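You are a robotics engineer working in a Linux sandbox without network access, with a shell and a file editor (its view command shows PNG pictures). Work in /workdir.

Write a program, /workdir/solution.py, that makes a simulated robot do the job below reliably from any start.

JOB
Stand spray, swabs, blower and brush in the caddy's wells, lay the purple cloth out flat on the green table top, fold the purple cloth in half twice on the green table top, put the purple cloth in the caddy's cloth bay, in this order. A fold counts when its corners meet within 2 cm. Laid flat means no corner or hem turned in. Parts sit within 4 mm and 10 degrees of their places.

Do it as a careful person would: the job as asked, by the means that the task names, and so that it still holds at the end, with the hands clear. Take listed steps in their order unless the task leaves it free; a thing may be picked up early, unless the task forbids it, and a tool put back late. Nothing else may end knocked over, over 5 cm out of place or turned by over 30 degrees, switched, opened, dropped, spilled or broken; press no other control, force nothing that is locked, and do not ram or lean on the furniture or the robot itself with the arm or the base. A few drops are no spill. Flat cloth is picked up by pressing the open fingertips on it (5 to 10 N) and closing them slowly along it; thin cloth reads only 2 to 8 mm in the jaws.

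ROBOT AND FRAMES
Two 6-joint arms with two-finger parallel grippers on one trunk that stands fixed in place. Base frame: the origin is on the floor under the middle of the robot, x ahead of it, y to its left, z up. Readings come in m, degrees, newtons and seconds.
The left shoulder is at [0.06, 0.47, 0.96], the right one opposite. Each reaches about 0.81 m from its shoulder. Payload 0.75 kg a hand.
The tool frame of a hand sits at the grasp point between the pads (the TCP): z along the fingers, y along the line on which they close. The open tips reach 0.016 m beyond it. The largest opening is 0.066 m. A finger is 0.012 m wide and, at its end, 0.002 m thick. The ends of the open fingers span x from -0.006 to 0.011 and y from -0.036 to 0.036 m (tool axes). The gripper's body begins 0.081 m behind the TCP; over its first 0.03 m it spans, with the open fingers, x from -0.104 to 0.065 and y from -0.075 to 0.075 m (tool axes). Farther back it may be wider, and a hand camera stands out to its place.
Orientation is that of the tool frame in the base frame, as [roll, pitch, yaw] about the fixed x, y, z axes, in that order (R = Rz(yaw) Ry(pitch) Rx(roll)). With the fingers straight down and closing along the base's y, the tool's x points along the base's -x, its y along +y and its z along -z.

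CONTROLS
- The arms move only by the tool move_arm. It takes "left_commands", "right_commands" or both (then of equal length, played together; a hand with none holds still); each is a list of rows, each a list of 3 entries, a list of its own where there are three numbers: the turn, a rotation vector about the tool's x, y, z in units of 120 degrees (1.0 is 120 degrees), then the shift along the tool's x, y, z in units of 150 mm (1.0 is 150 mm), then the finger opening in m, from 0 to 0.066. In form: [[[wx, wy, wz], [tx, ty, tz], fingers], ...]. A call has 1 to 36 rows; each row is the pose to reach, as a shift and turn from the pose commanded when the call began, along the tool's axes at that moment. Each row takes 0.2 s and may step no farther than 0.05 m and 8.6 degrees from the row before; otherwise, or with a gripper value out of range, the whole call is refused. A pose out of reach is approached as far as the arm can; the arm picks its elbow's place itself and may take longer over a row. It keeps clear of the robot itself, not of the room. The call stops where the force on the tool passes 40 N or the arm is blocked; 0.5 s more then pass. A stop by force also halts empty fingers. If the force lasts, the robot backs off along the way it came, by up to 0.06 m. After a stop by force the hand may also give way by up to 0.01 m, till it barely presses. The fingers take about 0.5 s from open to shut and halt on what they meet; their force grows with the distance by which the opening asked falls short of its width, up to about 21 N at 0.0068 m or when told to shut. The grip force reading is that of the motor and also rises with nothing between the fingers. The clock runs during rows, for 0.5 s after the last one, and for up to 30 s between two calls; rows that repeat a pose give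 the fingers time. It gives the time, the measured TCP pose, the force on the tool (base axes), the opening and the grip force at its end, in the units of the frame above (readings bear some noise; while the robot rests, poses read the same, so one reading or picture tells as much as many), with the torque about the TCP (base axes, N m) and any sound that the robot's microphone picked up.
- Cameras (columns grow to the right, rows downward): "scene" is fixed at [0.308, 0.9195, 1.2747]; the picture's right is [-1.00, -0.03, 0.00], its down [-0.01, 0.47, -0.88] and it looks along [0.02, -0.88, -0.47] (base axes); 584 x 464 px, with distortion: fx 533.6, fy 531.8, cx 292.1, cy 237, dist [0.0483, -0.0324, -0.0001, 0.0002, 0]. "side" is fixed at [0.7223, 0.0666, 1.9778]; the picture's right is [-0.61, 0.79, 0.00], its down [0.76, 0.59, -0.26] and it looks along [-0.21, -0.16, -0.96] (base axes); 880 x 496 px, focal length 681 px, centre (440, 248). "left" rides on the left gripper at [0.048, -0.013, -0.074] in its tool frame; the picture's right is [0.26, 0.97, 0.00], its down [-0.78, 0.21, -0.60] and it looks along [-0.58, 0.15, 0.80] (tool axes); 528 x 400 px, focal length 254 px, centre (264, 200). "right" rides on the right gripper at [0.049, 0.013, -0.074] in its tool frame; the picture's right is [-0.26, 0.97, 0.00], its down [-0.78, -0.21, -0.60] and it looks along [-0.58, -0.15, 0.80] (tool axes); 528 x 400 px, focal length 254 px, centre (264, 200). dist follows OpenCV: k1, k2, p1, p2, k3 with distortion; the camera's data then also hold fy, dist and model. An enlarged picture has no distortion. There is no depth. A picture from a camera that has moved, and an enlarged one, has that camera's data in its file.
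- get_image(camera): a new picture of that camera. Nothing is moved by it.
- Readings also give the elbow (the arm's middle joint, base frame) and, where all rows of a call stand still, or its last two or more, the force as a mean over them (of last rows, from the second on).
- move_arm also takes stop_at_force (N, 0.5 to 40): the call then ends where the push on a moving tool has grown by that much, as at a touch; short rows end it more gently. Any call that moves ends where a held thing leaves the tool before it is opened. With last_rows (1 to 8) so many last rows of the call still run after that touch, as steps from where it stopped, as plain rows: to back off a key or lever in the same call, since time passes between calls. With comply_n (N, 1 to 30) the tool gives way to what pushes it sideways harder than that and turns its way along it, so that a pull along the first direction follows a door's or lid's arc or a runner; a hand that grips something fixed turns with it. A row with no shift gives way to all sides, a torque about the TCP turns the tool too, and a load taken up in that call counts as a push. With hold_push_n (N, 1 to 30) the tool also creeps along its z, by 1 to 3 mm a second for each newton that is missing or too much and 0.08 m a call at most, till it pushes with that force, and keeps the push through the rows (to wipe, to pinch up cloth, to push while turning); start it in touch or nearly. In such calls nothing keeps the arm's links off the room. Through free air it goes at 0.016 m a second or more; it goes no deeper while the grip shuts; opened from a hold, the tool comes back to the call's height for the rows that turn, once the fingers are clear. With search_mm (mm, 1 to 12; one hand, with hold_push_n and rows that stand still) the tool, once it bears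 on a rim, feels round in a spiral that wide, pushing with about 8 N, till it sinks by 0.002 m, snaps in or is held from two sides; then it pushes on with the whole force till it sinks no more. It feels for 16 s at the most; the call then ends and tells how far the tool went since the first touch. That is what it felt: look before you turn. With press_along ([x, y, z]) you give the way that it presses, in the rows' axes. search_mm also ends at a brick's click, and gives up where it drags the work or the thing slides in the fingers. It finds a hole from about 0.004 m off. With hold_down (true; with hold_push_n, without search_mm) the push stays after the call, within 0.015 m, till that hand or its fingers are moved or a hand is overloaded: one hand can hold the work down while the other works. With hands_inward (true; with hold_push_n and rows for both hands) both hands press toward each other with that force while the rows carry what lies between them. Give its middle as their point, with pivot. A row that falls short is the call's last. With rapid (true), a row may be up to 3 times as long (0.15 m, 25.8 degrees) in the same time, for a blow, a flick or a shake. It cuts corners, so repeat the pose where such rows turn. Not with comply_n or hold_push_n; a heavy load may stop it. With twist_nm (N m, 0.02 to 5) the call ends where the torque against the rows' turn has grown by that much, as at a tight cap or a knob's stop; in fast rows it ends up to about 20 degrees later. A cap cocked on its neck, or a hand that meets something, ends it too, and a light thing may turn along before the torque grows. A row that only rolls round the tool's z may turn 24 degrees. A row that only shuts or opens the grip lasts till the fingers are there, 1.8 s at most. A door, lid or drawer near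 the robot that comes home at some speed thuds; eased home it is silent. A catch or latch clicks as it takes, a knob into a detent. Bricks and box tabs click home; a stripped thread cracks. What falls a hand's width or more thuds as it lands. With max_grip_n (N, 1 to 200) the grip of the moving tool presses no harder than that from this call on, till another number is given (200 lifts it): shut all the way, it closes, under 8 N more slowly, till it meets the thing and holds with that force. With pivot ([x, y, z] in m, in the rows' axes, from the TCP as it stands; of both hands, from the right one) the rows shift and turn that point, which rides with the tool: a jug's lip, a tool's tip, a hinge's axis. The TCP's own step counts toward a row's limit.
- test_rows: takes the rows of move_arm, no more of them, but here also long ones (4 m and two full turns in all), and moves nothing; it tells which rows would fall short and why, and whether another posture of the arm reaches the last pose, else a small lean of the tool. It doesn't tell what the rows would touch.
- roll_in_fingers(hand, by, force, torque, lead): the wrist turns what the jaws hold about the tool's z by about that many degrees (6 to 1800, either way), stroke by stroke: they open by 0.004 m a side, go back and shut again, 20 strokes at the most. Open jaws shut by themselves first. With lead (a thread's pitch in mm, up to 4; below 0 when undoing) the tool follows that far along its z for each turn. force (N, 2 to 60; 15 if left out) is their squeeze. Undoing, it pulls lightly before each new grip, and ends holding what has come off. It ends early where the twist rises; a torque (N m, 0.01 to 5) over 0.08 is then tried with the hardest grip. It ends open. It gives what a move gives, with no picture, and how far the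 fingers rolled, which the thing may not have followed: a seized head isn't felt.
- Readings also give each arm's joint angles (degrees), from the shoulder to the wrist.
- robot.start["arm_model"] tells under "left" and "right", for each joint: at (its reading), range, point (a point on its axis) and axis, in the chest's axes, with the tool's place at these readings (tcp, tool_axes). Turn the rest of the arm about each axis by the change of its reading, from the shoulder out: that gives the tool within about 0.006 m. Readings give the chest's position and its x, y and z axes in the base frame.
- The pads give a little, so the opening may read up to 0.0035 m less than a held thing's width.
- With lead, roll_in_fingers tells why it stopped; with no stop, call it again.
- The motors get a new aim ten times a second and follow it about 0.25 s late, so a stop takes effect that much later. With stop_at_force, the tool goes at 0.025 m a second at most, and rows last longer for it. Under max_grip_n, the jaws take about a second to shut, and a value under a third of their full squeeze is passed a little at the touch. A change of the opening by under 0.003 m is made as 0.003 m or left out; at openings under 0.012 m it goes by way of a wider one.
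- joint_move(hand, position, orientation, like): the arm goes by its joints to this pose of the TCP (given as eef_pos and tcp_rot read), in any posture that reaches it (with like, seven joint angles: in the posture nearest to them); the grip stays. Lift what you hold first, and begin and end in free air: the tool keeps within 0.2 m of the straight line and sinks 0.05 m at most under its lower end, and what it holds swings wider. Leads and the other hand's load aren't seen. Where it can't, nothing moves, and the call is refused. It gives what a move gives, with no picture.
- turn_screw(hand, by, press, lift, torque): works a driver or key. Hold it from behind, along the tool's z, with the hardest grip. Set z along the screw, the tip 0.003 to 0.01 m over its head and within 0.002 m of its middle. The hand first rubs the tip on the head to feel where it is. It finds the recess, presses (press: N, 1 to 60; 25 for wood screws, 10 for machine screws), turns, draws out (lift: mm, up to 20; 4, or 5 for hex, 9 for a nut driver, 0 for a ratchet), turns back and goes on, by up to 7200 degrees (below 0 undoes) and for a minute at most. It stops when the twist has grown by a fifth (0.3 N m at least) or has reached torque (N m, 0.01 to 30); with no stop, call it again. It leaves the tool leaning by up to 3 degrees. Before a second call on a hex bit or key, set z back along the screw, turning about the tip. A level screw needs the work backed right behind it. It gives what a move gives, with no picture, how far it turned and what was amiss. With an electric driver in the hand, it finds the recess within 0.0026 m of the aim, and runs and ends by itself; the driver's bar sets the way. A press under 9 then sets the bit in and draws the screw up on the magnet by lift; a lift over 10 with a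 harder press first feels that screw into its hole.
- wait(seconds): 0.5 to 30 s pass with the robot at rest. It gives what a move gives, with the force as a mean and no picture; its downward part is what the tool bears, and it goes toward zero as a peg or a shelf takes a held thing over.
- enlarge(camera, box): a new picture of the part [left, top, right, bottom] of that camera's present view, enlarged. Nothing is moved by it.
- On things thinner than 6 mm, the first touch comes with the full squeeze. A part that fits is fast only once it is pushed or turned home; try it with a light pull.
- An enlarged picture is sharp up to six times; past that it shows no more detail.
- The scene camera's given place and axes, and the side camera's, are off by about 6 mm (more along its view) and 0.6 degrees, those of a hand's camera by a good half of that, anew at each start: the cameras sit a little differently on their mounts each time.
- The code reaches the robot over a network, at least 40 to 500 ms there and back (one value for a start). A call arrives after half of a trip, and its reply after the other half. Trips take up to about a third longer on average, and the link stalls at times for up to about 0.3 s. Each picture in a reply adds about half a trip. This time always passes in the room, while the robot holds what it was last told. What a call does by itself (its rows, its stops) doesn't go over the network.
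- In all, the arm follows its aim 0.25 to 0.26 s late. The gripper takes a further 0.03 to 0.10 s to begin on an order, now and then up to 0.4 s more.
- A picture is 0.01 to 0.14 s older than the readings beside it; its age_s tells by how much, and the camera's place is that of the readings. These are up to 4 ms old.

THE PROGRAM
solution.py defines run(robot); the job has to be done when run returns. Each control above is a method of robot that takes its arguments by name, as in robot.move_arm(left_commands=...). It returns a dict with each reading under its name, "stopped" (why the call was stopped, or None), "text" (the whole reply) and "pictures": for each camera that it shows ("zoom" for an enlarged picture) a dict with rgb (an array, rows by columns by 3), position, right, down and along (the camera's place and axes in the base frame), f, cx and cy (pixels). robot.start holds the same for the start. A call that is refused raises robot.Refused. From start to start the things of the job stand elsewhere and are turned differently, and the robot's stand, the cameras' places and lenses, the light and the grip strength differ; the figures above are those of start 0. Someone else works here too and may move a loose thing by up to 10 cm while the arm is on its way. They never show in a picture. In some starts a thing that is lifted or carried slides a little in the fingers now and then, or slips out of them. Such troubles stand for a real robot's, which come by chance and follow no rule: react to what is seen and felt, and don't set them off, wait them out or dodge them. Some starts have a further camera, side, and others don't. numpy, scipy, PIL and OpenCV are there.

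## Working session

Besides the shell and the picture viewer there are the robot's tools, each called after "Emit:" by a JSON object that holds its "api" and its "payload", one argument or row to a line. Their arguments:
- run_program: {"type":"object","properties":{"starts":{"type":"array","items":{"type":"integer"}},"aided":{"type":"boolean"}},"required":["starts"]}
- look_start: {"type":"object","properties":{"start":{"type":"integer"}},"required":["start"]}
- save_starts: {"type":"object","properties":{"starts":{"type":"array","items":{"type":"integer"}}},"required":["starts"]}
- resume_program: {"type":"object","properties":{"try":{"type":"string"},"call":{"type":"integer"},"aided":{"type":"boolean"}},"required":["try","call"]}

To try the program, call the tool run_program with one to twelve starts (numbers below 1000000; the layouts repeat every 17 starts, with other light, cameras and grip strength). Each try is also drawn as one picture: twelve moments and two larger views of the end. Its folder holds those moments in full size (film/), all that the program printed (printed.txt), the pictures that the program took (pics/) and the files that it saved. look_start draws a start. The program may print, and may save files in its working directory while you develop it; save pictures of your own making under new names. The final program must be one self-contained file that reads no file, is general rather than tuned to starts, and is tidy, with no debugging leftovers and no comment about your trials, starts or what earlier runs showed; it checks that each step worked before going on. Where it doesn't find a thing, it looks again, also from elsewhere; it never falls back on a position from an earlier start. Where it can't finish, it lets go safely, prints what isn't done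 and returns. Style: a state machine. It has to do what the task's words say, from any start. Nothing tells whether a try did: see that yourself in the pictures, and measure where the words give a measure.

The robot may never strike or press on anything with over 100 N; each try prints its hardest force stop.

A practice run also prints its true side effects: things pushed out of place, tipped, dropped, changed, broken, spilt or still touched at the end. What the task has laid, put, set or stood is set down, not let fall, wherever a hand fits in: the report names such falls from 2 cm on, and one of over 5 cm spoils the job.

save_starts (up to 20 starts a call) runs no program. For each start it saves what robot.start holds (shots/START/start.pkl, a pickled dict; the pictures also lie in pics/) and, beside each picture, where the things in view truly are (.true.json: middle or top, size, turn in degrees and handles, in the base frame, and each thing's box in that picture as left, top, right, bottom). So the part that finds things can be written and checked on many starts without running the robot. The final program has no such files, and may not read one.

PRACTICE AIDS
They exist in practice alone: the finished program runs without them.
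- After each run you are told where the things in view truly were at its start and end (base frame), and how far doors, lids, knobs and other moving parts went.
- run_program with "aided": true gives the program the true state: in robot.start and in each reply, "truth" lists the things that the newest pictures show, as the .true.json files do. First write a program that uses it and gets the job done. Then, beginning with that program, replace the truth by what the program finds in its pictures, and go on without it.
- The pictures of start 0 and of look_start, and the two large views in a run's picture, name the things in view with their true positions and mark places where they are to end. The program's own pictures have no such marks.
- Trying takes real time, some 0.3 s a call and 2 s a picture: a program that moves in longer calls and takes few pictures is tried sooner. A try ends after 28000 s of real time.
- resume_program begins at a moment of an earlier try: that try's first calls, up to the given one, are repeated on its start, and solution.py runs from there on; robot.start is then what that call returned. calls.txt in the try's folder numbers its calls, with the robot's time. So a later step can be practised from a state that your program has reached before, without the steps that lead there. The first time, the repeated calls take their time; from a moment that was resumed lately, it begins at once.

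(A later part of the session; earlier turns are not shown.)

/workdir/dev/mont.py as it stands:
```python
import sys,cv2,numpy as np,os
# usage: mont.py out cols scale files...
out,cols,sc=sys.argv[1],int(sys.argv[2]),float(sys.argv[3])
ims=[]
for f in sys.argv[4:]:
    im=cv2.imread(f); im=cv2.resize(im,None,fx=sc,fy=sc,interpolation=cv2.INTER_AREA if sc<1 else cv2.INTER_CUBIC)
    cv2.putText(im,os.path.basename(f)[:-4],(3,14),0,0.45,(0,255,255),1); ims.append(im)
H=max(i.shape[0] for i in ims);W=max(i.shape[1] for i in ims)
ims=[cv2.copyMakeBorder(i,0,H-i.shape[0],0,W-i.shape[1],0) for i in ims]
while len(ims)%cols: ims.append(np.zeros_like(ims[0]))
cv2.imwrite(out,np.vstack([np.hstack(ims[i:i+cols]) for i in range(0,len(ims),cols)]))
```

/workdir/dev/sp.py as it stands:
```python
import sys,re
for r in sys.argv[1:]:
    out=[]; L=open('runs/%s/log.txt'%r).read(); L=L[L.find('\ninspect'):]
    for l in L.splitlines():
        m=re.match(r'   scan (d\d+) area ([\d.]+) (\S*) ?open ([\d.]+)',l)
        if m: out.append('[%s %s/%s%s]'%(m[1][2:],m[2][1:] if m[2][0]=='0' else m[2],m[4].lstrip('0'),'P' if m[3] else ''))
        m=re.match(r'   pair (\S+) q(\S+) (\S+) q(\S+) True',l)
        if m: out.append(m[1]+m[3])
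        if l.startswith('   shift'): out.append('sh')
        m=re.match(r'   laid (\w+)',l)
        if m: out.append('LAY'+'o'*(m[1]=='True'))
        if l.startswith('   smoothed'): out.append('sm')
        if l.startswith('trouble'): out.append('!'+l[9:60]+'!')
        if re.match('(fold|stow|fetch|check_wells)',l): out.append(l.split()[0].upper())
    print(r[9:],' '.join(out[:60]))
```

```bash
cd /workdir && cat src/c_survey.py && sed -n 1,360p src/d_stock.py
```

```text
# ------------------------------------------------------------------ getting to know the place

# points on the outside of a gripper, tool frame
HAND_BODY = np.array([[x, y, z] for x, y, z in
                      [(0.065, 0.0, -0.075), (0.03, 0.075, -0.081), (0.03, -0.075, -0.081), (-0.04, 0.075, -0.081),
                       (-0.04, -0.075, -0.081), (-0.104, 0.03, -0.081), (-0.104, -0.03, -0.081),
                       (-0.14, 0.03, -0.14), (-0.14, -0.03, -0.14), (-0.11, 0.0, -0.2), (0.04, 0.0, -0.14),
                       (0.04, 0.0, -0.2)]])


@functools.lru_cache(64)
def hand_skin(opening):
    """Points all over the fingers and the lower side of a gripper, tool frame."""
    back = np.linspace(0, 0.097, 9)
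    fingers = [np.c_[x, side * y, 0.016 - back] for side in (-1, 1)
               for x in (-0.006 - 0.15 * back, 0.011 + 0.15 * back)
               for y in (opening / 2 + 0 * back, opening / 2 + 0.003 + 0.36 * back)]
    rail = [(x, y, -0.081) for x in np.linspace(-0.04, 0.03, 5) for y in np.linspace(-0.075, 0.075, 11)]
    bracket = [(x, y, -0.081) for x in np.linspace(-0.104, -0.055, 4) for y in np.linspace(-0.03, 0.03, 5)]
    camera = [(x, y, -0.068) for x in (0.04, 0.055, 0.068) for y in np.linspace(-0.036, 0.036, 5)]
    return np.concatenate(fingers + [rail, bracket, camera, HAND_BODY])


class Site:
    """What is known of the place, and the free moves within it."""

    SAFE_Z = TABLE_Z + 0.19
    STAND_X, STAND_Z = 0.18, 0.833      # the front and the top of the plate that the arms stand on

    def __init__(self, rig):
        self.rig, self.arms = rig, rig.arms
        self.caddy = self.table = None
        self.plain = {hand: View(rig.start["pictures"][hand]) for hand in HANDS}
        self.fingers = {}
        self.views = []
        self.things = {}
        self.balance = {hand: np.ones(3, np.float32) for hand in HANDS}

    def look(self, hand, around=None):
        """A picture from the hand, enlarged to the given points if there are any."""
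        arm = self.arms[hand]
        box = None
        if around is not None:
            pixels = self.plain[hand].placed(arm.camera(arm.q, arm.read @ arm.mount)).project(around)
            size = np.array(self.plain[hand].rgb.shape[1::-1])
            half = np.clip((np.ptp(pixels, axis=0) / size).max(), 0.2, 1.0) * size / 2
            middle = np.clip((pixels.min(0) + pixels.max(0)) / 2, half, size - half)
            box = np.r_[middle - half, middle + half]
        view = self.rig.look(hand, box)
        view.balance = self.balance[hand]
        if hand in self.fingers:
            fingers = np.uint8(self.fingers[hand])
            if view.width < OPEN - 0.003:
                cv2.fillConvexPoly(fingers, cv2.convexHull(cv2.findNonZero(fingers)), 1)
            scale = view.f / self.plain[hand].f
            shift = view.centre - scale * self.plain[hand].centre
            view.hidden = cv2.warpAffine(fingers, np.c_[scale * np.eye(2), shift],
                                         view.rgb.shape[1::-1], flags=cv2.INTER_NEAREST) > 0
        return view

    def clear_of_walls(self, pose, gap=0.015):
        body = pose.point(HAND_BODY)
        if self.table is None:
            return body[:, 0].max() < self.caddy.pose.p[0] + 0.22
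        return body[:, 0].max() < self.table.high[0] - gap and body[:, 1].min() > self.table.low[1] + gap

    def clear_of_stand(self, pose, opening, gap=0.01):
        body = pose.point(hand_skin(opening))
        return bool(np.all((body[:, 0] > self.STAND_X + gap) | (body[:, 2] > self.STAND_Z + gap)))

    def reaches(self, hand, pose, margin):
        """Whether the arm gets to the pose, with the back of its elbow off the side wall."""
        q = self.arms[hand].posture(pose, margin)
        if q is None or self.table is None:
            return q is not None
        joints = self.arms[hand].chain(q)[1]
        return joints[2, 1] - 0.11 * unit((joints[4] - joints[2])[:2])[1] > self.table.low[1] + 0.02

    def allows(self, hand, *poses, opening=OPEN, margin=3.0):
        return all(self.clear_of_walls(pose) and self.clear_of_stand(pose, opening) and self.reaches(hand, pose, margin)
                   for pose in poses)

    def room(self, points, but=None):
        """How far the points keep from the caddy and from the things."""
        local = self.caddy.pose.local(points)
        tray = np.linalg.norm(np.maximum(abs(local) - [*Caddy.HALF, Caddy.INSERT_Z], 0), axis=1).min()
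        return min([tray] + [thing.gap(points) for name, thing in self.things.items() if name != but])

    def move(self, hand, *poses, **options):
        stopped = self.rig.go(hand, *poses, **options)
        if stopped:
            raise Trouble(f"the {hand} hand was stopped on its way ({stopped})")
        arm = self.arms[hand]
        if norm(arm.read.p - arm.aim.p) > 0.035:
            arm.aim = arm.read
            raise Trouble(f"the {hand} hand did not get where it was sent")

    def travel(self, hand, pose, opening=None, height=SAFE_Z, step=0.045):
        """Goes to the pose, by way of a safe height."""
        arm, here = self.arms[hand], self.rig.aimed(hand)
        way = []
        if norm(here.tip[:2] - pose.tip[:2]) > 0.03:
            for end in (here, pose):
                if end.tip[2] < height - 0.01:
                    way.append(arm.drawn_in(end.shifted(UP * (height - end.tip[2]))))
        self.move(hand, *way, pose, opening=opening, step=step)

    def park(self, hand):
        tip = [0.33, 0.44 * np.sign(self.arms[hand].shoulder[1]), TABLE_Z + 0.3]
        if norm(self.arms[hand].pose.tip - tip) > 0.03:
            self.travel(hand, tip_pose(tip, hand_axes(0)), opening=OPEN)

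    def use(self, hand):
        """Gets the other hand out of this one's way."""
        self.park("left" if hand == "right" else "right")

    def viewpoint(self, hand, target, yaw, lean, distance):
        """A pose from which the hand's camera shows the target beyond the fingertips."""
        axes = hand_axes(yaw, lean)
        line = unit([-0.3, 0.0, 1.0])
        return Pose(target - axes @ (self.arms[hand].mount.p + distance * line), axes)

    def survey(self):
        """Finds caddy and table, and learns from the caddy how far off the arms' readings are."""
        self.caddy = self.find_caddy()
        sightings, corners = [], {}
        for hand in HANDS:
            self.use(hand)
            views = []
            for pose in self.caddy_viewpoints(hand):
                self.travel(hand, pose)
                views.append(self.look(hand))
            fingers = finger_pixels(views)
            self.fingers[hand] = ndimage.binary_dilation(fingers, iterations=3)
            corners[hand] = (views[0], finger_corners(self.arms[hand], views[0], fingers))
            green = np.median(np.concatenate([view.rgb[is_green(view.rgb)] for view in views]), axis=0)
            self.balance[hand] = np.float32(TABLE_TINT / green)
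            for view in views:
                view.hidden, view.balance = self.fingers[hand], self.balance[hand]
            if hand == "left":
                self.caddy = Caddy.search(views) or self.caddy
            fits = [fit for fit in (self.caddy.align(v, Caddy.WELLS) for v in views) if fit]
            if len(fits) < 4:
                raise Trouble(f"the {hand} camera did not see the caddy well")
            sightings += fits
            self.views += views
        self.caddy = calibrate(self.arms, self.caddy, sightings, corners)
        self.refresh_views()
        fits = [fit for fit in (self.caddy.align(v, Caddy.WELLS, rough=False) for v in self.views) if fit]
        self.caddy = calibrate(self.arms, self.caddy, fits, corners)
        self.refresh_views()
        DEV.show("calib", len(sightings), len(fits), self.caddy.place)  # DEV
        DEV.show("calib miss", np.array([np.median(abs(m(v.placed(v.arm.camera(v.q, v.read)), self.caddy))) for v, m in fits]))  # DEV
        for tip, yaw in (([0.3, -0.25, 0.36], 10), ([0.3, -0.38, 0.36], -40)):
            self.travel("right", tip_pose(np.add(tip, UP * TABLE_Z), hand_axes(yaw)))
            self.views.append(self.look("right"))
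        self.table = Table(self.views, self.caddy)
        [DEV.view("survey", v) for v in self.views]  # DEV
        DEV.show("table", self.table.low, self.table.high)  # DEV

    def refresh_views(self):
        for view in self.views:
            view.pose = view.arm.camera(view.q, view.read)

    def find_caddy(self):
        caddy = Caddy.search(list(self.plain.values()))
        if caddy is None:
            for hand in HANDS:
                self.park(hand)
            height, width = self.rig.start["pictures"]["scene"]["rgb"].shape[:2]
            caddy = Caddy.search([self.rig.look("scene", (0, 0, width, height))])
        if caddy is None:
            raise Trouble("the caddy was not found")
        return caddy

    def caddy_viewpoints(self, hand):
        """Poses from which the hand sees the caddy, as different from each other as they can be."""
        arm, poses = self.arms[hand], []
        target = self.caddy.pose.p
        for swing in range(-80, 81, 20):
            for lean in (-15, 0, 15, 30, 45):
                for distance in (0.29, 0.35, 0.42, 0.5):
                    pose = self.viewpoint(hand, target, arm.bearing(target) + swing, lean, distance)
                    if (pose.tip[2] > self.SAFE_Z - 0.02 and pose.p[0] > 0.27 and abs(pose.p[1]) < 0.4
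                            and pose.p[1] * np.sign(arm.shoulder[1]) > -0.12 and self.allows(hand, pose)):
                        poses.append(pose)
        if len(poses) < 5:
            raise Trouble(f"the {hand} hand cannot get a view of the caddy")
        angles = np.array([arm.solve(pose) for pose in poses]) * [2, 2, 2, 1.5, 1.5, 0.7]
        chosen = [int(np.argmax(np.linalg.norm(angles - angles.mean(0), axis=1)))]
        while len(chosen) < min(8, len(poses)):
            chosen.append(int(np.linalg.norm(angles[:, None] - angles[chosen], axis=2).min(1).argmax()))
        return [poses[i] for i in sorted(chosen)]
# ------------------------------------------------------------------ standing the things in their wells

class Stocker:
    """Finds the four things, picks them up and seats them."""

    GRIP_Z, BACK_OFF = 0.046, 0.1
    SLANTS = ((15, 0.34), (25, 0.36), (0, 0.34), (35, 0.42), (-15, 0.34))
    PAD = np.array([0.002, 0.0, 0.0])

    def __init__(self, site):
        self.site, self.rig, self.arms, self.things = site, site.rig, site.arms, site.things
        self.seated = []
        self.hand = self.held = None    # the hand that holds a thing, and the thing in that hand's frame
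        self.looks = 0                  # how many pictures agree on how it is held

    # ---- looking

    def glance(self, target, asides=(0,)):
        """A slanting picture of a place on the table, by a hand that can get one; else None."""
        target = at(target, TABLE_Z + 0.03)
        for hand in [self.hand] if self.hand else HANDS if target[1] > -0.15 else HANDS[::-1]:
            for aside, (lean, distance) in itertools.product(asides, self.SLANTS):
                pose = self.site.viewpoint(hand, target, self.arms[hand].bearing(target) + aside, lean, distance)
                if pose.p[0] > 0.15 and self.site.allows(hand, pose):
                    self.site.use(hand)
                    self.site.travel(hand, pose, opening=None if self.hand else OPEN)
                    self.site.views.append(self.site.look(hand))
                    return self.site.views[-1]
        return None

    def notice(self, view):
        """Takes note of the loose things that stand in a picture. Returns their names."""
        names = []
        for name in SHAPES:
            if name not in self.seated:
                known = self.things.get(name)
                thing = Evidence(name, [view]).standing(self.site.table, known and known.foot)
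                if thing and (known is None or known.tilt < 1):
                    self.things[name] = thing
                    names.append(name)
        DEV.view("notice", view, caddy=self.site.caddy.place); DEV.things(self.site, names)  # DEV
        return names

    def lookouts(self):
        """Places to look at: first along the near edge, where most can be seen, then all over the table."""
        low, high = self.site.table.low, self.site.table.high
        ys = np.arange(high[1] - 0.1, low[1], -0.17)
        return ([(low[0] + 0.1, y) for y in ys[:4]] + [(low[0] + 0.28, y) for y in ys]
                + [(low[0] + 0.1, y) for y in ys[4:]] + [(low[0] + 0.04, y - 0.08) for y in ys[:4]])

    def take_stock(self):
        for place in self.lookouts():
            view = self.glance(place)
            if view:
                self.notice(view)
            if len(self.things) == len(SHAPES):
                return

    def seek(self, name, near=None):
        """Looks for a thing until it is found, standing or lying."""
        places = self.lookouts()
        if near is not None:
            places = [near[:2]] + sorted(places, key=lambda place: norm(near[:2] - place))
        self.things.pop(name, None)
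        for place in places:
            view = self.glance(place)
            if view is None:
                continue
            self.notice(view)
            guesses = list(filter(None, (self.things.pop(name, None), Evidence(name, [view]).lying(self.site.table))))
            if guesses:
                # from one side alone, a standing thing can look like a lying one
                view = self.glance(guesses[0].along(0.04), (60, -60, 40, -40, 20, -20, 0)) or view
                found = (list(filter(None, map(Evidence(name, [view]).again, guesses)))
                         or [guess for guess in guesses if guess.fit > 2 * Thing.SURE])
                DEV.view("seek", view, caddy=self.site.caddy.place); DEV.show("   seek", [(round(t.fit, 2), round(t.tilt)) for t in guesses], [(round(t.fit, 2), round(t.tilt)) for t in found])  # DEV
                if found:
                    self.things[name] = max(found, key=lambda thing: thing.fit + 0.15 * (thing.tilt < 1))
                    return self.things[name]
        raise Trouble(f"the {name} was not found")

    def feel_and_see(self):
        """Looks at the held thing. Returns it as it is now, and the picture."""
        if self.arms[self.hand].width < 0.003:
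            raise Trouble(f"the {self.held.name} is not in the hand")
        view = self.site.look(self.hand)
        hidden, view.hidden = view.hidden, np.zeros_like(view.hidden)
        found = Evidence(self.held.name, [view]).held(view.hand, self.held.moved(view.hand))
        if found.fit > 0.5 * Thing.SURE:
            now, ends = found.moved(view.hand.inverse()), np.array([0.0, 0.08])
            slid = np.linalg.norm(now.along(ends) - self.held.along(ends), axis=1).max() > 0.004
            self.looks = 1 if slid else self.looks + 1
            self.held = self.held.blended(now, 1 / min(self.looks, 4))
        thing = self.held.moved(view.hand)
        DEV.view("held", view, caddy=self.site.caddy.place, thing=(found.name, found.foot, found.axis))  # DEV
        DEV.show("   held", round(found.fit, 2), self.looks, (self.held.along(self.GRIP_Z) * 1e3).round(1), self.held.axis.round(3), view.width)  # DEV
        view.hidden = hidden | ndimage.binary_dilation(thing.mask(view), iterations=2)
        return thing, view

    def follow_caddy(self, view, guess=None):
        """Notes how the caddy has shifted, and the seated things with it. Returns whether it was seen."""
        view = copy.copy(view)
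        for name in self.things:
            view.hidden = view.hidden | ndimage.binary_dilation(self.things[name].mask(view), iterations=3)
        caddy = (guess or self.site.caddy).refit(view, [name for name in SHAPES if name not in self.seated])
        if caddy:
            self.site.caddy = caddy
            for name in self.seated:
                self.things[name] = Thing(name, caddy.well(name, Caddy.FLOOR_Z))
        return caddy is not None

    def find_caddy_again(self):
        was = self.site.caddy.pose.p
        for offset in ((0, 0.03), (-0.06, -0.06), (0, 0.12), (0.06, -0.1)):
            view = self.glance(was[:2] + offset)
            caddy = view and Caddy.search([view])
            if caddy and self.follow_caddy(view, caddy) and self.follow_caddy(view):
                DEV.show("   caddy again", self.site.caddy.place)  # DEV
                return
        raise Trouble("the caddy is not to be seen")

    # ---- planning

    def room(self, pose, opening, but=None):
        skin = pose.point(hand_skin(opening))
        return min(self.site.room(skin, but), skin[:, 2].min() - TABLE_Z + 0.005)

    def backed_off(self, pose, by=BACK_OFF):
        return pose.shifted(-by * pose.R[:, 2])

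    def within_reach(self, hand, pose):
        return self.site.allows(hand, pose.shifted(-0.008 * UP), pose.shifted(0.07 * UP), self.backed_off(pose))

    def upright_at(self, hand, held, foot):
        """The best pose in which the hand has the held thing upright at `foot`, or None."""
        opening, bearing, options = 2 * held.shape.r.max() + 0.01, self.arms[hand].bearing(foot), []
        for yaw in np.arange(-165, 166, 15):
            R = spin(bearing + yaw) @ swing(FINGERS_DOWN @ held.axis, UP) @ FINGERS_DOWN
            pose = Pose(foot - R @ held.foot, R)
            room = min(self.room(self.backed_off(pose, by).shifted(0.004 * UP), opening, held.name)
                       for by in (0, 0.03, 0.06))
            if room > 0.003:
                options.append(((yaw / 45) ** 2 + (max(0.014 - room, 0) / 0.004) ** 2, pose))
        options.sort(key=lambda option: option[0])
        return next((pose for _, pose in options if self.within_reach(hand, pose)), None)

    def grasps(self, hand, thing):
        """The grasps of a thing that the hand has room and reach for, the best first."""
        point, options = thing.along(self.GRIP_Z), []
        bearing = self.arms[hand].bearing(point)
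        if thing.tilt < 45:
            ways = [(((lean - 10) / 20) ** 2 + (yaw / 60) ** 2, hand_axes(bearing + yaw, lean))
                    for lean in (0, 10, 20, 30, 38) for yaw in np.arange(-105, 106, 15)]
        else:
            foot = heading(-thing.axis)
            ways = [(((lean - 40) / 6) ** 2 + (wrap(yaw - bearing) / 90) ** 2, hand_axes(yaw, lean, foot))
                    for lean in (46, 40, 34, 28, 15, 0, -15, -30) for yaw in (foot, foot + 180)]
        for cost, R in ways:
            pose = Pose(point - R @ self.PAD, R)
            too_low = TABLE_Z + 0.005 - pose.point(hand_skin(OPEN))[:, 2].min()
            pose = self.backed_off(pose, max(too_low, 0) / -R[2, 2])
            room = min(self.room(self.backed_off(pose, by), OPEN, thing.name) for by in (0, 0.03, 0.06, 0.1))
            if room > 0.006 and too_low < 0.014:
                options.append((cost + (max(0.025 - room, 0) / 0.008) ** 2, pose))
        options.sort(key=lambda option: option[0])
        return (pose for _, pose in options if self.within_reach(hand, pose))

    def free_spots(self, name, near):
        """Bare places on the table that the left hand reaches with ease, the nearest first."""
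        table, ring = self.site.table, np.r_[[[0, 0]], 0.045 * direction(np.arange(0, 360, 30)).T]
        xs, ys = (np.arange(low + 0.06, high - 0.06, 0.025) for low, high in zip(table.low, table.high))
        spots = np.array([(x, y) for x in xs for y in ys
                          if 0.3 < norm(self.arms["left"].shoulder[:2] - (x, y)) < 0.585])
        around = np.concatenate([spots[:, None] + ring, np.full((len(spots), len(ring), 1), TABLE_Z)], 2)
        bare = np.max([view.sample(is_green(view.rgb) & ~view.hidden, around) for view in self.site.views], 0) > 0.5
        rooms = {i: self.site.room(at(spots[i], TABLE_Z + 0.02)[None], name) for i in np.nonzero(bare.all(1))[0]}
        order = sorted(rooms, key=lambda i: norm(spots[i] - near[:2]) + 6 * max(0.1 - rooms[i], 0))
        return [at(spots[i], TABLE_Z) for i in order if rooms[i] > 0.045]

    def fit_to_seat(self, hand, held):
        """The pose in which the thing, held like this, is in its well; None if it cannot be put in so."""
        if hand == "left" and -held.axis[2] > np.cos(np.radians(27)) and abs(held.along(self.GRIP_Z)[0]) < 0.024:
            return self.upright_at(hand, held, self.site.caddy.well(held.name, Caddy.FLOOR_Z))
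        return None

    def fit_to_stand(self, hand, held, near):
        """The pose in which the thing, held like this, stands on a free spot; None if there is none."""
        if -held.axis[2] > np.cos(np.radians(64)):
            spots = [spot for spot in self.free_spots(held.name, near) if norm(spot - self.arms[hand].shoulder) < 0.78]
            return next(filter(None, (self.upright_at(hand, held, spot) for spot in spots[:24:2])), None)
        return None

    def fit_to_lay(self, hand, held, near):
        """The pose in which the thing lies on a free spot, its foot away from the left shoulder; or None."""
        level = swing(FINGERS_DOWN @ held.axis, at(FINGERS_DOWN @ held.axis, 0)) @ FINGERS_DOWN
        for spot in self.free_spots(held.name, near)[:24]:
            R = spin(self.arms["left"].bearing(spot) - heading(-level @ held.axis)) @ level
            pose = Pose(spot + UP * held.shape.radii[6] - R @ held.along(self.GRIP_Z), R)
            if self.site.room(pose.point(held.skin()), held.name) > 0.03 and self.within_reach(hand, pose):
                return pose
        return None

    def plan_pick(self, thing):
        """A hand and a grasp: to seat the thing at once, else to stand it nearer, else to lay it better."""
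        purposes = (self.fit_to_seat,
                    lambda hand, held: self.fit_to_stand(hand, held, thing.foot),
                    lambda hand, held: thing.tilt > 45 and self.fit_to_lay(hand, held, thing.foot))
        for purpose in purposes:
            for hand in HANDS:
                tried = set()
                for grasp in self.grasps(hand, thing):
                    held = thing.moved(grasp.inverse())
                    if round(held.axis[0], 1) not in tried and purpose(hand, held):
                        return hand, grasp
                    tried.add(round(held.axis[0], 1))
        raise Trouble(f"no hand can take the {thing.name}")

    # ---- handling

    def pick(self, hand, name, grasp):
        """Takes a thing with the planned grasp. Returns False if it has meanwhile gone from there."""
        site, arm, thing = self.site, self.arms[hand], self.things[name]
        site.use(hand)
        site.travel(hand, self.backed_off(grasp), opening=OPEN)
        view = site.look(hand)
        self.notice(view)
        found = Evidence(name, [view]).again(thing)
        if found is None:
            return False
        grasp = grasp.shifted(at(found.along(self.GRIP_Z) - thing.along(self.GRIP_Z), 0))
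        if min(self.room(self.backed_off(grasp, by), OPEN, name) for by in (0, 0.03, 0.06)) < 0.002:
            return False
        grip = grasp.local(found.along(self.GRIP_Z))
        arm.aim = arm.read
        site.move(hand, self.backed_off(grasp, 0.085), grasp, step=0.025)
        for corrections_left in (2, 1, 0):
            view = site.look(hand)
            found = Evidence(name, [view]).again(found)
            DEV.view("around", view, caddy=self.site.caddy.place); DEV.show("   around", found and (round(found.fit, 2), (view.hand.local(found.along(self.GRIP_Z)) * 1e3).round(1)))  # DEV
            if found is None:
                site.move(hand, self.backed_off(grasp), step=0.025)
                return False
            miss = found.along(self.GRIP_Z) - view.hand.point(grip)
            if norm(miss) < 0.003 or not corrections_left:
                break
            aim = self.rig.aimed(hand).shifted(miss)
            site.move(hand, self.backed_off(aim, 0.025), aim, step=0.025)
        self.rig.set_fingers({hand: 0.0}, rows=3)
        held = found.moved(arm.pose.inverse())
        self.hand, self.held, self.looks = hand, Thing(name, held.foot * [1, 0, 1], held.axis * [1, 0, 1]), 1
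        del self.things[name]
        self.feel_and_see()
        self.lift(0.025)
        return True

    def lift(self, height):
        """Raises the held thing until all of it is this high over the table, even if it slides meanwhile."""
        for _ in range(3):
            here = self.rig.aimed(self.hand)
            short = TABLE_Z + height - self.arms[self.hand].pose.point(self.held.skin())[:, 2].min()
            if short < 0.008:
                return
            self.site.move(self.hand, self.arms[self.hand].drawn_in(here.shifted(UP * short)), step=0.02)
            self.feel_and_see()

    def carry(self, goal):
        """Brings the hand over a pose, with its load no higher than it has to be."""
        hand, arm = self.hand, self.arms[self.hand]
        skin = np.r_[hand_skin(arm.width), self.held.skin()]

        def raised(pose, height):
            lowest = pose.point(self.held.skin())[:, 2].min()
            return arm.drawn_in(pose.shifted(UP * (TABLE_Z + height - lowest)))

        for height in (0.03, 0.06, 0.09, 0.14):
            ends = raised(self.rig.aimed(hand), height), raised(goal, height)
            swept = [arm.between(*ends, share).point(skin) for share in np.linspace(0, 1, 25)]
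            if min(min(self.site.room(points), points[:, 2].min() - TABLE_Z) for points in swept) > 0.02:
                break
        self.lift(height)
        self.site.move(hand, raised(goal, height), step=0.03)

    def aim_at(self, thing, foot):
        """Brings the held thing upright to `foot`; the last bit is always the same way down, against play."""
        upright = swing(thing.axis, UP) if thing.tilt > 1.5 else np.eye(3)
        here = self.rig.aimed(self.hand)
        pose = Pose(foot - upright @ thing.foot, upright) @ here
        way = [pose.shifted(by) for by in (0.02 * UP + 0.004 * pose.R[:, 1], 0.016 * UP, 0 * UP)]
        if thing.foot[2] < foot[2] + 0.004:
            way.insert(0, here.shifted(0.012 * UP))
        self.site.move(self.hand, *way, step=0.012)

    def press_down(self, depth):
        """Lets the hand sink by so much, or until it bears on something. Returns how far it sank."""
        arm = self.arms[self.hand]
        top = arm.pose.p[2]
        for _ in range(4):
            was = arm.pose.p[2]
            self.rig.send({self.hand: [(arm.aim, 0.0)] * 14}, hold_push_n=3, press_along=(-UP @ arm.aim.R).tolist())
            if top - arm.pose.p[2] > depth or was - arm.pose.p[2] < 0.006:
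                break
        return top - arm.pose.p[2]

    def seat(self):
        """Lowers the held thing into its well, watching both. Returns False if it has to be brought anew."""
        name, unseen, misses, aims = self.held.name, 0, 0, 0
        while misses < 5:
            thing, view = self.feel_and_see()
            unseen = 0 if self.follow_caddy(view) else unseen + 1
            well = self.site.caddy.well(name)
            aim = well + (0, 1.5, -1.5, 3, -3)[misses] * 0.001 * unit(at(well - view.pose.p, 0))
            miss, height = norm((thing.foot - aim)[:2]), thing.foot[2] - well[2]
            DEV.show("   seat", unseen, ((thing.foot - well) * 1e3).round(1), round(thing.tilt, 1), DEV.offset(name))  # DEV
            if unseen > 1 or thing.tilt > 12 or aims > 12:
                self.site.move(self.hand, self.rig.aimed(self.hand).shifted(0.04 * UP), step=0.02)
                if unseen:
                    self.find_caddy_again()
                return False
            if height < 0.009 and thing.tilt < 3 and miss < 0.0008 + 0.00015 * aims:
                sank = self.press_down(height + 0.016)
                DEV.show("   pressed", round(sank * 1e3, 1), round((height - sank) * 1e3, 1), DEV.offset(name))  # DEV
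                if height - sank < -0.011:
                    return True
                misses, aims = misses + 1, 0
                self.site.move(self.hand, self.rig.aimed(self.hand).shifted((0.025 + sank) * UP), step=0.012)
            else:
                self.aim_at(thing, aim + 0.004 * UP)
                aims += 1
        return False

    def set_down(self, goal):
        """Puts the held thing on the table, the hand at about this pose."""
        self.carry(goal)
        standing = abs((goal.R @ self.held.axis)[2]) > 0.8
        foot = goal.point(self.held.foot)
        for _ in range(3 if standing else 0):
            thing, _ = self.feel_and_see()
            if thing.tilt < 3 and thing.foot[2] < TABLE_Z + 0.012:
                break
            self.aim_at(thing, foot + 0.006 * UP)
        self.press_down(0.1)
        self.let_go()

    def let_go(self):
        hand, arm = self.hand, self.arms[self.hand]
        thing = self.held.moved(arm.pose)
        self.rig.set_fingers({hand: 2 * thing.shape.r.max() + 0.012}, rows=3)
        self.hand = self.held = None
        self.things[thing.name] = thing
        self.site.move(hand, arm.drawn_in(self.backed_off(self.rig.aimed(hand), 0.115)), step=0.025)
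        self.rig.set_fingers({hand: OPEN})
        arm.aim = arm.read

    def is_seated(self, name, view):
        """Whether the picture shows the thing upright on the floor of its well."""
        self.follow_caddy(view)
        floor = self.site.caddy.well(name, Caddy.FLOOR_Z)
        thing = Evidence(name, [view]).upright([floor[:2]], floor[2])
        DEV.view("seated", view, caddy=self.site.caddy.place); DEV.show("   seated?", round(thing.fit, 2), ((thing.along(0.06) - floor - 0.06 * UP) * 1e3).round(1), round(thing.tilt, 1), DEV.offset(name))  # DEV
        return thing.fit > 0.75 * Thing.SURE and norm((thing.foot - floor)[:2]) < 0.006
```

```bash
cd /workdir && python dev/sp.py 077_start17 077_start18 077_start19 077_start20 077_start21 077_start22 077_start23 077_start25 077_start27 077_start29 077_start30 077_start31; nproc; cat dev/cl.sh dev/show.sh
```

```text
17 [00 .24/.25] sh [01 .27/.28] #0+4#2+3 LAYo [04 .47/.48] #0+12#2+23 LAY [07 .46/.47] sh [08 .47/.48] sh [09 .46/.47] #3+3#2+13 LAYo [12 .40/.41] #0+0#1+28 LAY [15 .46/.47] sh [16 .47/.48] sh [17 .48/.49] sh [18 .47/.48] sh [19 .48/.49] sh
18 [00 .23/.24] sh [01 .26/.27] #3+4#2+2 LAY [04 .86/.83] sh [05 .87/.85] #0+5#3+4 LAY [08 1.00/.96] FOLD [13 .51/.5] FOLD [23 .27/.27] STOW [28 .23/.22] CHECK_WELLS !the spray was not found! !the spray was not found! !the spray was not found! !the spray was not found! !the spray was not found! !the spray was not found! !the spray was not found! !the spray was not found!
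19 [00 .17/.19] sh [01 .19/.2] #0+3#3+23 LAY [04 .75/.73] sh [05 .86/.84] sh [06 .86/.84] #1+5#0+6 LAY [09 .97/.95] FOLD [14 .51/.5] FOLD [24 .29/.29] STOW [29 .26/.25] CHECK_WELLS !the spray was not found! !the spray was not found! !the spray was not found! !the spray was not found! !the spray was not found! !the spray was not found! !the spray was not found! !the spray was not found!
20 [00 .23/.24] sh [01 .27/.28] #3+1#2+2 LAY [04 .99/.96] FOLD [09 .51/.5] FOLD [19 .26/.26] STOW [24 .23/.23] CHECK_WELLS
21 [00 .19/.21] sh [01 .20/.21] #3+2#2+5 LAY [04 .76/.74] #0+5#3+5 LAY [07 .95/.9] #1+6#0+5 LAY [10 1.00/.97] FOLD [15 .51/.49] FOLD [25 .26/.26] STOW [30 .19/.19] FETCH [31 .22/.23] sh [32 .24/.24] sh [33 .26/.26] #2+61#1+17 LAY
22 [00 .20/.22] sh [01 .23/.24] #0+3#3+76 LAY [04 .76/.75] sh [05 .87/.85] #1+5#0+4 LAY [08 .92/.88] #2+5#1+15 LAY [11 .97/.93] #3+4#2+3 LAY [14 1.01/.97] FOLD [19 .51/.51] FOLD [29 .28/.27] STOW [34 .24/.23] CHECK_WELLS
23 [00 .20/.21] sh [01 .23/.24] #0+3#3+68 LAY [04 .76/.75] sh [05 .82/.8] sh [06 .85/.83P] #1+1#2+5 LAYo [09 .85/.83] #0+2#1+51 LAY [12 .78/.77] #3+1#0+21 LAY [15 .95/.93] sm [16 .94/.93] #2+1#3+2 LAY [19 .93/.91] #1+3#2+23 LAY [22 .93/.9] sm [23 .96/.94] sm [24 .96/.94] #0+1#1+4
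25 [00 .23/.27] sh [01 .26/.28] #0+4#3+58 LAY [04 .79/.78] sh [05 .79/.78] #1+7#2+7 LAYo [08 .78/.76] #0+13#3+10 LAYo [11 .87/.85] sh [12 .88/.86] #1+9#0+46 LAY [15 .76/.74] #2+10#3+39 LAYo [18 .75/.74] #1+10#2+47 !the left hand got no hold of the cloth! [19 .74/.73] #1+10#0+39 LAYo
27 [00 .17/.19] sh [01 .19/.2] #0+3#3+83 LAY [04 .44/.43] sh [05 .60/.58] #0+5#2+53 !the cloth was not carried to the end (the left hand! [07 .20/.22] sh [08 .26/.26] sh [09 .26/.27] #1+80#2+64 LAY [12 .45/.43] sh [13 .49/.48] #0+69#2+1 !the cloth was not carried to the end (the left hand! [15 .24/.26] sh [16 .34/.35] sh [17 .37/.37] #0+1#2+53
29 [00 .22/.24] #0+5#3+29 LAY [03 .84/.83] #1+6#0+0 LAY [06 .98/.94] sm [07 .99/.94] FOLD [08 .99/.96] [13 .51/.5] FOLD [23 .30/.3] #0+179#0+29 LAYo !the right hand's way leads out of its reach! [26 .32/.35] sh [27 .55/.56] sh [28 .59/.59] #0+33#1+162 LAY [31 .71/.69] sh [32 .78/.76] #3+32#0+28 LAY [35 .97/.94] sm sm [36 .97/.94]
30 [00 .20/.22] sh [01 .21/.22] #0+1#3+49 LAY [04 .73/.72] #1+2#2+5 LAYo [07 .88/.86] #0+2#1+25 LAY [10 .79/.78] sh [11 .80/.79] #3+4#0+21 LAY [14 .88/.86] sh [15 .88/.86] #2+8#3+3 LAY [18 .89/.86] sh [19 .89/.88] #1+2#2+9 LAY [22 .95/.92] sh [23 .96/.94] #0+2#1+0
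31 [00 .25/.26] #0+1#3+84 LAY [03 .63/.63] #1+2#0+2 LAY [06 .96/.93] sm sm [07 .95/.93] #2+3#1+2 !the left hand got no hold of the cloth! [08 .94/.91] sm [09 .94/.91] #1+2#0+2 LAY [12 .94/.91] sm sm [13 .95/.93] sh [14 .97/.94] #2+2#1+15 LAY [17 .90/.88] #3+2#2+4 LAY [20 .97/.94] sm [21 .97/.94] sm [22 .97/.94] FOLD [27 .51/.5] FOLD [37 .27/.27] STOW
2
#!/bin/bash
# cloth part of a log, condensed
sed -n '/^inspect/,$p' runs/$1/log.txt | grep -v "^inspect\|  snap\|   pinch .* 0.001[5-9]$" | sed 's/  call / c/; s/ t [0-9.]* real / r/; s/, /,/g' | cut -c1-${2:-190}
#!/bin/bash
# show.sh run_dir cols scale [glob]
python3 /workdir/dev/mont.py /workdir/dev/m.png $2 $3 $(ls /workdir/runs/$1/${4:-d*}.png)
```

```bash
cd /workdir && cat dev/mont.py; ls runs/077_start25/d*; python3 dev/mont.py dev/m.png 7 0.55 $(ls runs/077_start25/d*scan.png runs/077_start30/d*scan.png runs/077_start23/d*scan.png)
```

```text
import sys,cv2,numpy as np,os
# usage: mont.py out cols scale files...
out,cols,sc=sys.argv[1],int(sys.argv[2]),float(sys.argv[3])
ims=[]
for f in sys.argv[4:]:
    im=cv2.imread(f); im=cv2.resize(im,None,fx=sc,fy=sc,interpolation=cv2.INTER_AREA if sc<1 else cv2.INTER_CUBIC)
    cv2.putText(im,os.path.basename(f)[:-4],(3,14),0,0.45,(0,255,255),1); ims.append(im)
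H=max(i.shape[0] for i in ims);W=max(i.shape[1] for i in ims)
ims=[cv2.copyMakeBorder(i,0,H-i.shape[0],0,W-i.shape[1],0) for i in ims]
while len(ims)%cols: ims.append(np.zeros_like(ims[0]))
cv2.imwrite(out,np.vstack([np.hstack(ims[i:i+cols]) for i in range(0,len(ims),cols)]))
runs/077_start25/d000_scan.png
runs/077_start25/d001_scan.png
runs/077_start25/d002_hang.png
runs/077_start25/d003_laid.png
runs/077_start25/d004_scan.png
runs/077_start25/d005_scan.png
runs/077_start25/d006_hang.png
runs/077_start25/d007_laid.png
runs/077_start25/d008_scan.png
runs/077_start25/d009_hang.png
runs/077_start25/d010_laid.png
runs/077_start25/d011_scan.png
runs/077_start25/d012_scan.png
runs/077_start25/d013_hang.png
runs/077_start25/d014_laid.png
runs/077_start25/d015_scan.png
runs/077_start25/d016_hang.png
runs/077_start25/d017_laid.png
runs/077_start25/d018_scan.png
runs/077_start25/d019_scan.png
runs/077_start25/d020_hang.png
runs/077_start25/d021_laid.png
```

View /workdir/dev/m.png

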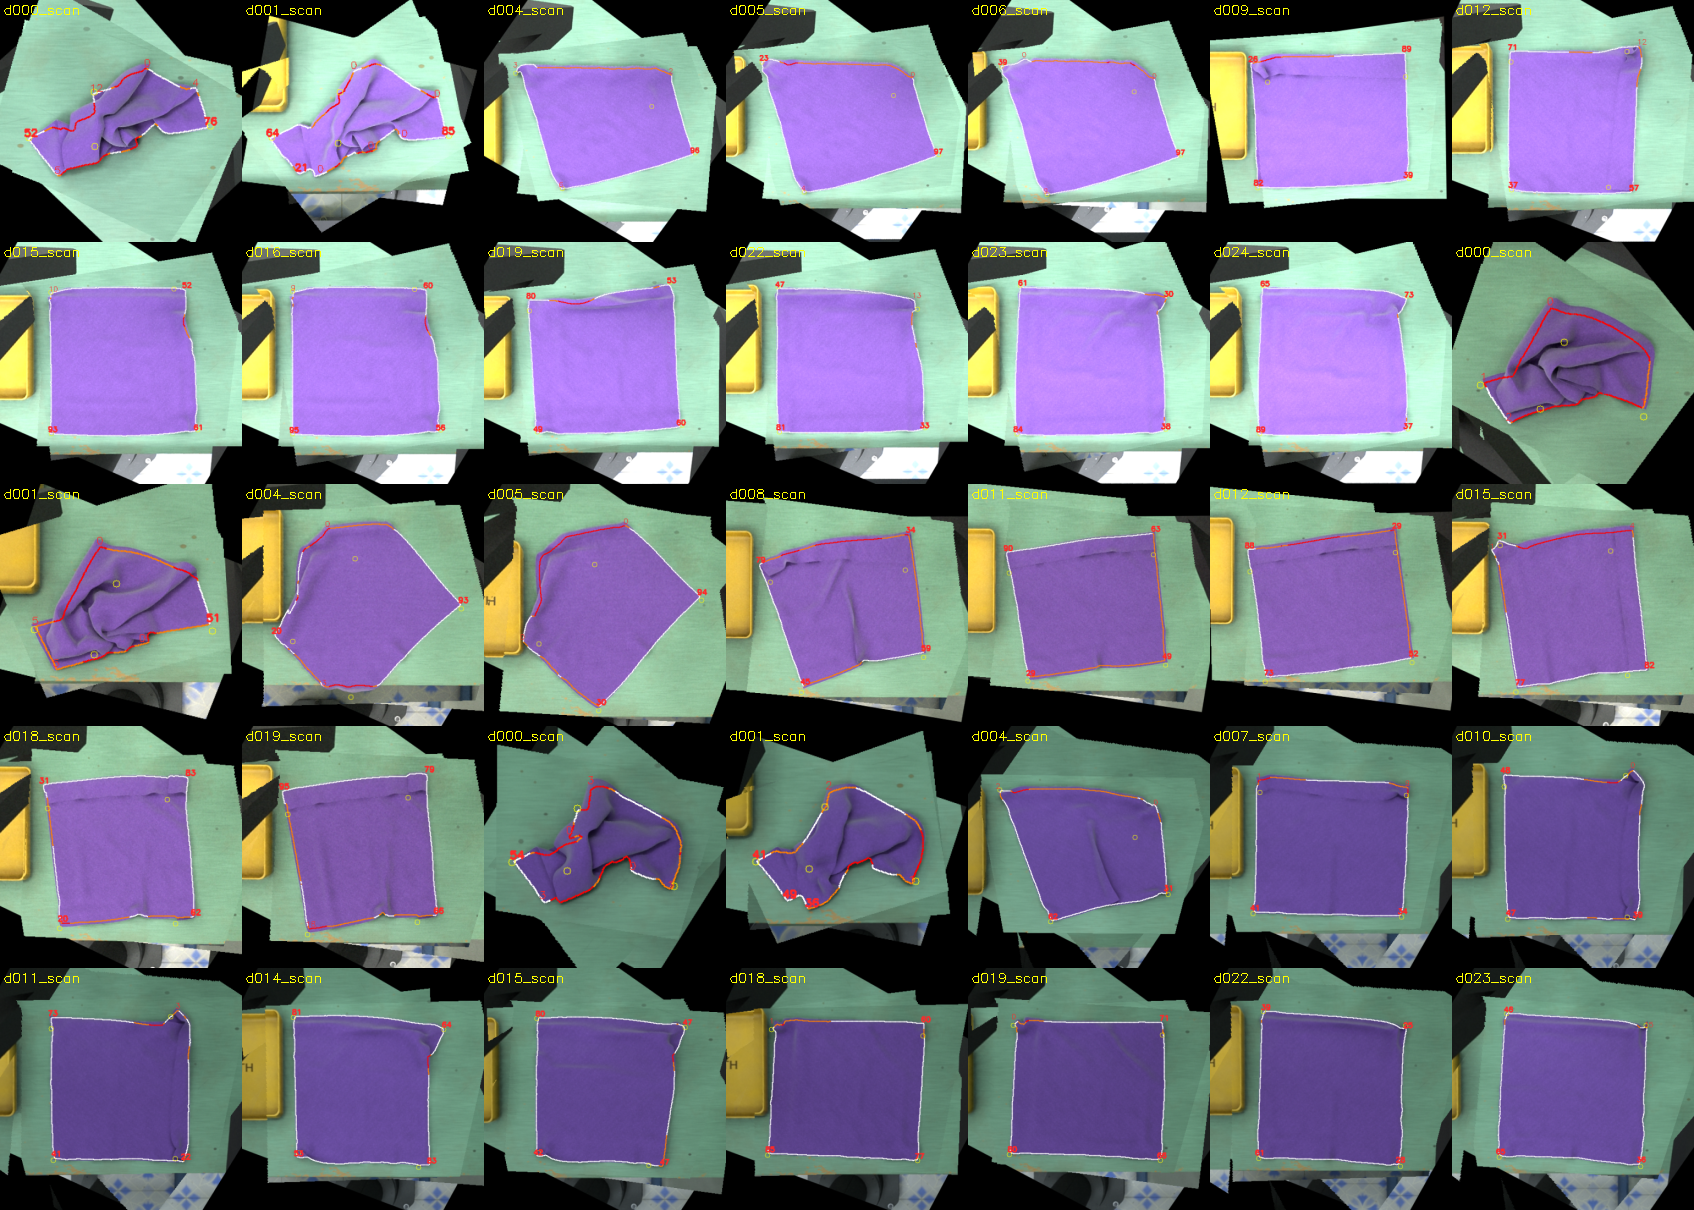

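```bash
cd /workdir && ls runs/052_start11 | head; for d in runs/0[3-6]*; do echo "$d $(wc -l < $d/calls.txt) $(head -c 150 $d/printed.txt | tr '\n' '|')"; done | tail -50; head -3 runs/052_start11/calls.txt; grep -n "^fold\|^spread\|^inspect\|^smooth" runs/051_start11/*.txt | head -20
```

```text
runs/044_start4 21 right -55 43 [(-55, 43), (-55, 43), (-55, 43), (-88, 73), (-53, 44)] right hand would fall short: row 4, 5 (row 4: joint 6 at its end (1 is at the sho
runs/045_start3 275    scan d000 area 1.01  open 0.93 [[292, -282, 7], [356, -28, 11], [613, 16, 1], [559, -251, 1]]|   pair #2+4 q0.36 #3+41 q0.00 False|   shift [ 0.   
runs/046_start4 403 -0.016 every row is in reach|0.081 every row is in reach|0.062 every row is in reach|0.06 every row is in reach|0.034 every row is in reach|0.009 ever
runs/047_start3 304    scan d000 area 1.01  open 0.93 [[292, -282, 7], [356, -28, 11], [613, 16, 1], [559, -251, 1]]|   pair #2+4 q0.42 #3+42 q0.00 False|   shift [ 0.   
runs/048_start3 320    pinch right [ 0.472 -0.088] yaw 90 lean 0 0.0023|  snap 0 up [[0.513, -0.133, 0.771], [0.436, -0.155, 0.786], [0.464, -0.166, 0.761], [0.493, -0.14
runs/049_start0 502 GIVEUP too many tries to find the swabs 1 recover recover recover recover recover recover recover recover recover recover recover recover recover reco
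runs/049_start1 295 GIVEUP too many tries to find the spray 0 recover recover recover recover recover recover recover recover recover calls 295 real 12|
runs/049_start11 294 GIVEUP too many tries to find the spray 0 recover recover recover recover recover recover recover recover recover calls 294 real 12|
runs/049_start12 289 GIVEUP too many tries to find the spray 0 recover recover recover recover recover recover recover recover recover calls 289 real 14|
runs/049_start14 301 GIVEUP too many tries to find the spray 0 recover recover recover recover recover recover recover recover recover calls 301 real 13|
runs/049_start2 341 GIVEUP too many tries to find the spray 0 recover recover recover recover recover recover recover recover recover recover calls 341 real 14|
runs/049_start3 287 GIVEUP too many tries to find the spray 0 recover recover recover recover recover recover recover recover recover calls 287 real 12|
runs/049_start4 297 GIVEUP too many tries to find the spray 0 recover recover recover recover recover recover recover recover calls 297 real 13|
runs/049_start6 277 GIVEUP too many tries to find the spray 0 recover recover recover recover recover recover recover recover recover calls 277 real 12|
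runs/049_start7 264 GIVEUP too many tries to find the spray 0 recover recover recover recover recover recover recover calls 264 real 12|
runs/049_start8 327 GIVEUP too many tries to find the spray 0 recover recover recover recover recover recover recover recover recover calls 327 real 15|
runs/049_start9 411 GIVEUP too many tries to find the swabs 1 recover recover recover recover recover recover recover recover recover recover recover recover calls 411 re
runs/050_start14 198 TIMEUP 3 recover calls 198 real 8|
runs/050_start3 173 TIMEUP 4 spread spread calls 173 real 8|
runs/051_start0 526 TIMEUP 4 spread spread recover recover recover recover recover spread spread spread spread spread spread spread spread spread spread smooth spread smo
runs/051_start1 456 TIMEUP 4 recover spread spread spread spread spread spread spread spread spread calls 456 real 45|
runs/051_start11 298 done 4 spread spread fold fold stow calls 298 real 29|
runs/051_start12 428 TIMEUP 4 spread spread spread smooth spread spread smooth spread smooth fold calls 428 real 45|
runs/051_start14 472 TIMEUP 4 recover recover recover recover spread spread spread smooth spread spread spread spread spread smooth spread smooth spread calls 472 real 45|
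runs/051_start2 507 TIMEUP 4 spread spread spread spread spread spread spread spread spread spread spread spread calls 507 real 45|
runs/051_start3 406 done 4 spread spread smooth spread smooth smooth spread fold fold stow calls 406 real 36|
runs/051_start4 477 TIMEUP 4 spread spread recover spread spread spread spread spread spread spread spread spread spread calls 477 real 45|
runs/051_start6 481 TIMEUP 4 spread spread spread spread spread spread recover spread recover spread recover spread spread recover spread spread spread spread spread call
runs/051_start7 353 done 4 recover spread spread smooth fold fold stow calls 353 real 33|
runs/051_start8 511 TIMEUP 4 spread spread spread spread spread spread smooth smooth smooth smooth spread calls 511 real 45|
runs/051_start9 494 TIMEUP 4 spread spread spread spread smooth smooth spread spread spread spread smooth fold fold calls 494 real 45|
runs/052_start3 119 calib 16 16 [ 0.4973  0.1923 -0.0001]|calib miss [0.0819 0.1152 0.1502 0.1661 0.2089 0.1563 0.1815 0.2952 0.116  0.1537 0.1932 0.1474 0.1631 0.27   0.
runs/052_start9 123 calib 16 16 [ 0.5005  0.1395 -0.0019]|calib miss [0.1505 0.2079 0.167  0.357  0.2255 0.2347 0.2311 0.2687 0.1579 0.1664 0.2399 0.1821 0.2365 0.2018 0.
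runs/053_start11 292   snap 0 p [[0.33, -0.185, 0.741], [0.565, -0.19, 0.741], [0.587, -0.186, 0.741], [0.322, -0.175, 0.741]] 0.45 0.785 {}|{} tilt 0.26 -> 0.06 tip [1.4 
runs/054_start11 253    !! move_arm stopped in row 1 (right hand): the held thing left the tool; the commanded pose is now the measured one []|Traceback (most recent call 
runs/055_start11 291    !! move_arm stopped in row 1 (right hand): the held thing left the tool; the commanded pose is now the measured one []|{'dx': -0.09, 'tilt': 2.5, '
runs/056_start11 300 inspect call 2 real 0.0|   scan d000 area 0.51  open 0.5 [[304, -166, 2], [611, -150, 2], [624, -147, 1], [306, -163, 1]]|     sheet [151, 317, 156, 3
runs/057_start11 257 {'push': 4} tilt 0.45 -> -0.14 shift [ 1.4  1.  -0.2] width 0.0031 dx top/low near [46. 28.] far [-37. -35.] real 44 t 456.6|
runs/058_start11 256 {'push': 14} tilt 0.85 -> -0.06 shift [3.3 1.7 0.2] width 0.0045 dx top/low near [55. 41.] far [-29. -24.] real 64 t 455.9|
runs/059_start11 256 {'rows': 1} tilt 0.45 -> -0.05 shift [2.7 0.9 0. ] width 0.0027 dx top/low near [52. 24.] far [-41. -36.] real 36 t 450.1|
runs/060_start11 256 {'lean': 20} tilt 0.60 -> 0.14 shift [1.5 1.1 0.3] width 0.0027 dx top/low near [57. 39.] far [-28. -24.] real 38 t 450.1|
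runs/061_start11 287 inspect call 2 real 0.0|   scan d000 area 0.51  open 0.5 [[304, -166, 2], [611, -150, 2], [624, -147, 1], [306, -163, 1]]|     sheet [151, 317, 156, 3
runs/062_start11 276 [array([ 2.8, -2.2,  5.9]), array([-0.5,  1.9,  4.2])]|down near top/low [4, -1, 0] [3, -2, 0] far [-1, 0, 0] [0, -1, 0] w [0.0629, 0.063] top 0.753|w
runs/063_start11 293 inspect call 2 real 0.0|   scan d000 area 0.51  open 0.5 [[304, -166, 2], [611, -150, 2], [624, -147, 1], [306, -163, 1]]|     sheet [152, 316, 155, 3
runs/064_start11 322 inspect call 2 real 0.0|   scan d000 area 0.51  open 0.5 [[304, -166, 2], [611, -150, 2], [624, -147, 1], [306, -163, 1]]|     sheet [151, 317, 156, 3
runs/065_start11 275 left 49 [ 5.7  1.8 54.3] rot [ 0.5 -1.  -0. ] F [ 0.8 -1.8  2.8] q [ 43.3  52.9  58.3  29.3  49.7 -59.8]|left 20 [ 0.6  1.3 19.7] rot [-0.2  0.2  0.2]
runs/066_start11 289 inspect call 2 real 0.0|   scan d000 area 0.51  open 0.5 [[304, -166, 2], [611, -150, 2], [624, -147, 1], [306, -163, 1]]|     sheet [152, 316, 155, 3
runs/067_start11 290 inspect call 2 real 0.0|   scan d000 area 0.51  open 0.5 [[304, -166, 2], [611, -150, 2], [624, -147, 1], [306, -163, 1]]|     sheet [152, 316, 155, 3
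runs/068_start11 322 inspect call 2 real 0.0|   scan d000 area 0.51  open 0.5 [[304, -166, 2], [611, -150, 2], [624, -147, 1], [306, -163, 1]]|     sheet [152, 316, 155, 3
runs/069_start11 336 inspect call 2 real 0.0|   scan d000 area 0.51  open 0.5 [[304, -166, 2], [611, -150, 2], [624, -147, 1], [306, -163, 1]]|     sheet [152, 316, 155, 3
runs/051_start11/log.txt:98:inspect  call 156 t 225.1 real 7.1
runs/051_start11/log.txt:100:spread  call 164 t 237.7 real 7.4
runs/051_start11/log.txt:103:inspect  call 171 t 254.1 real 9.3
runs/051_start11/log.txt:105:spread  call 178 t 265.6 real 9.7
runs/051_start11/log.txt:113:inspect  call 210 t 341.7 real 15.7
runs/051_start11/log.txt:116:fold  call 219 t 364.8 real 16.2
runs/051_start11/log.txt:122:inspect  call 237 t 411.8 real 19.6
runs/051_start11/log.txt:125:fold  call 246 t 434.9 real 20.0
runs/051_start11/log.txt:131:inspect  call 264 t 485.7 real 25.1ls: cannot access 'runs/052_start11': No such file or directory
head: cannot open 'runs/052_start11/calls.txt' for reading: No such file or directory
```

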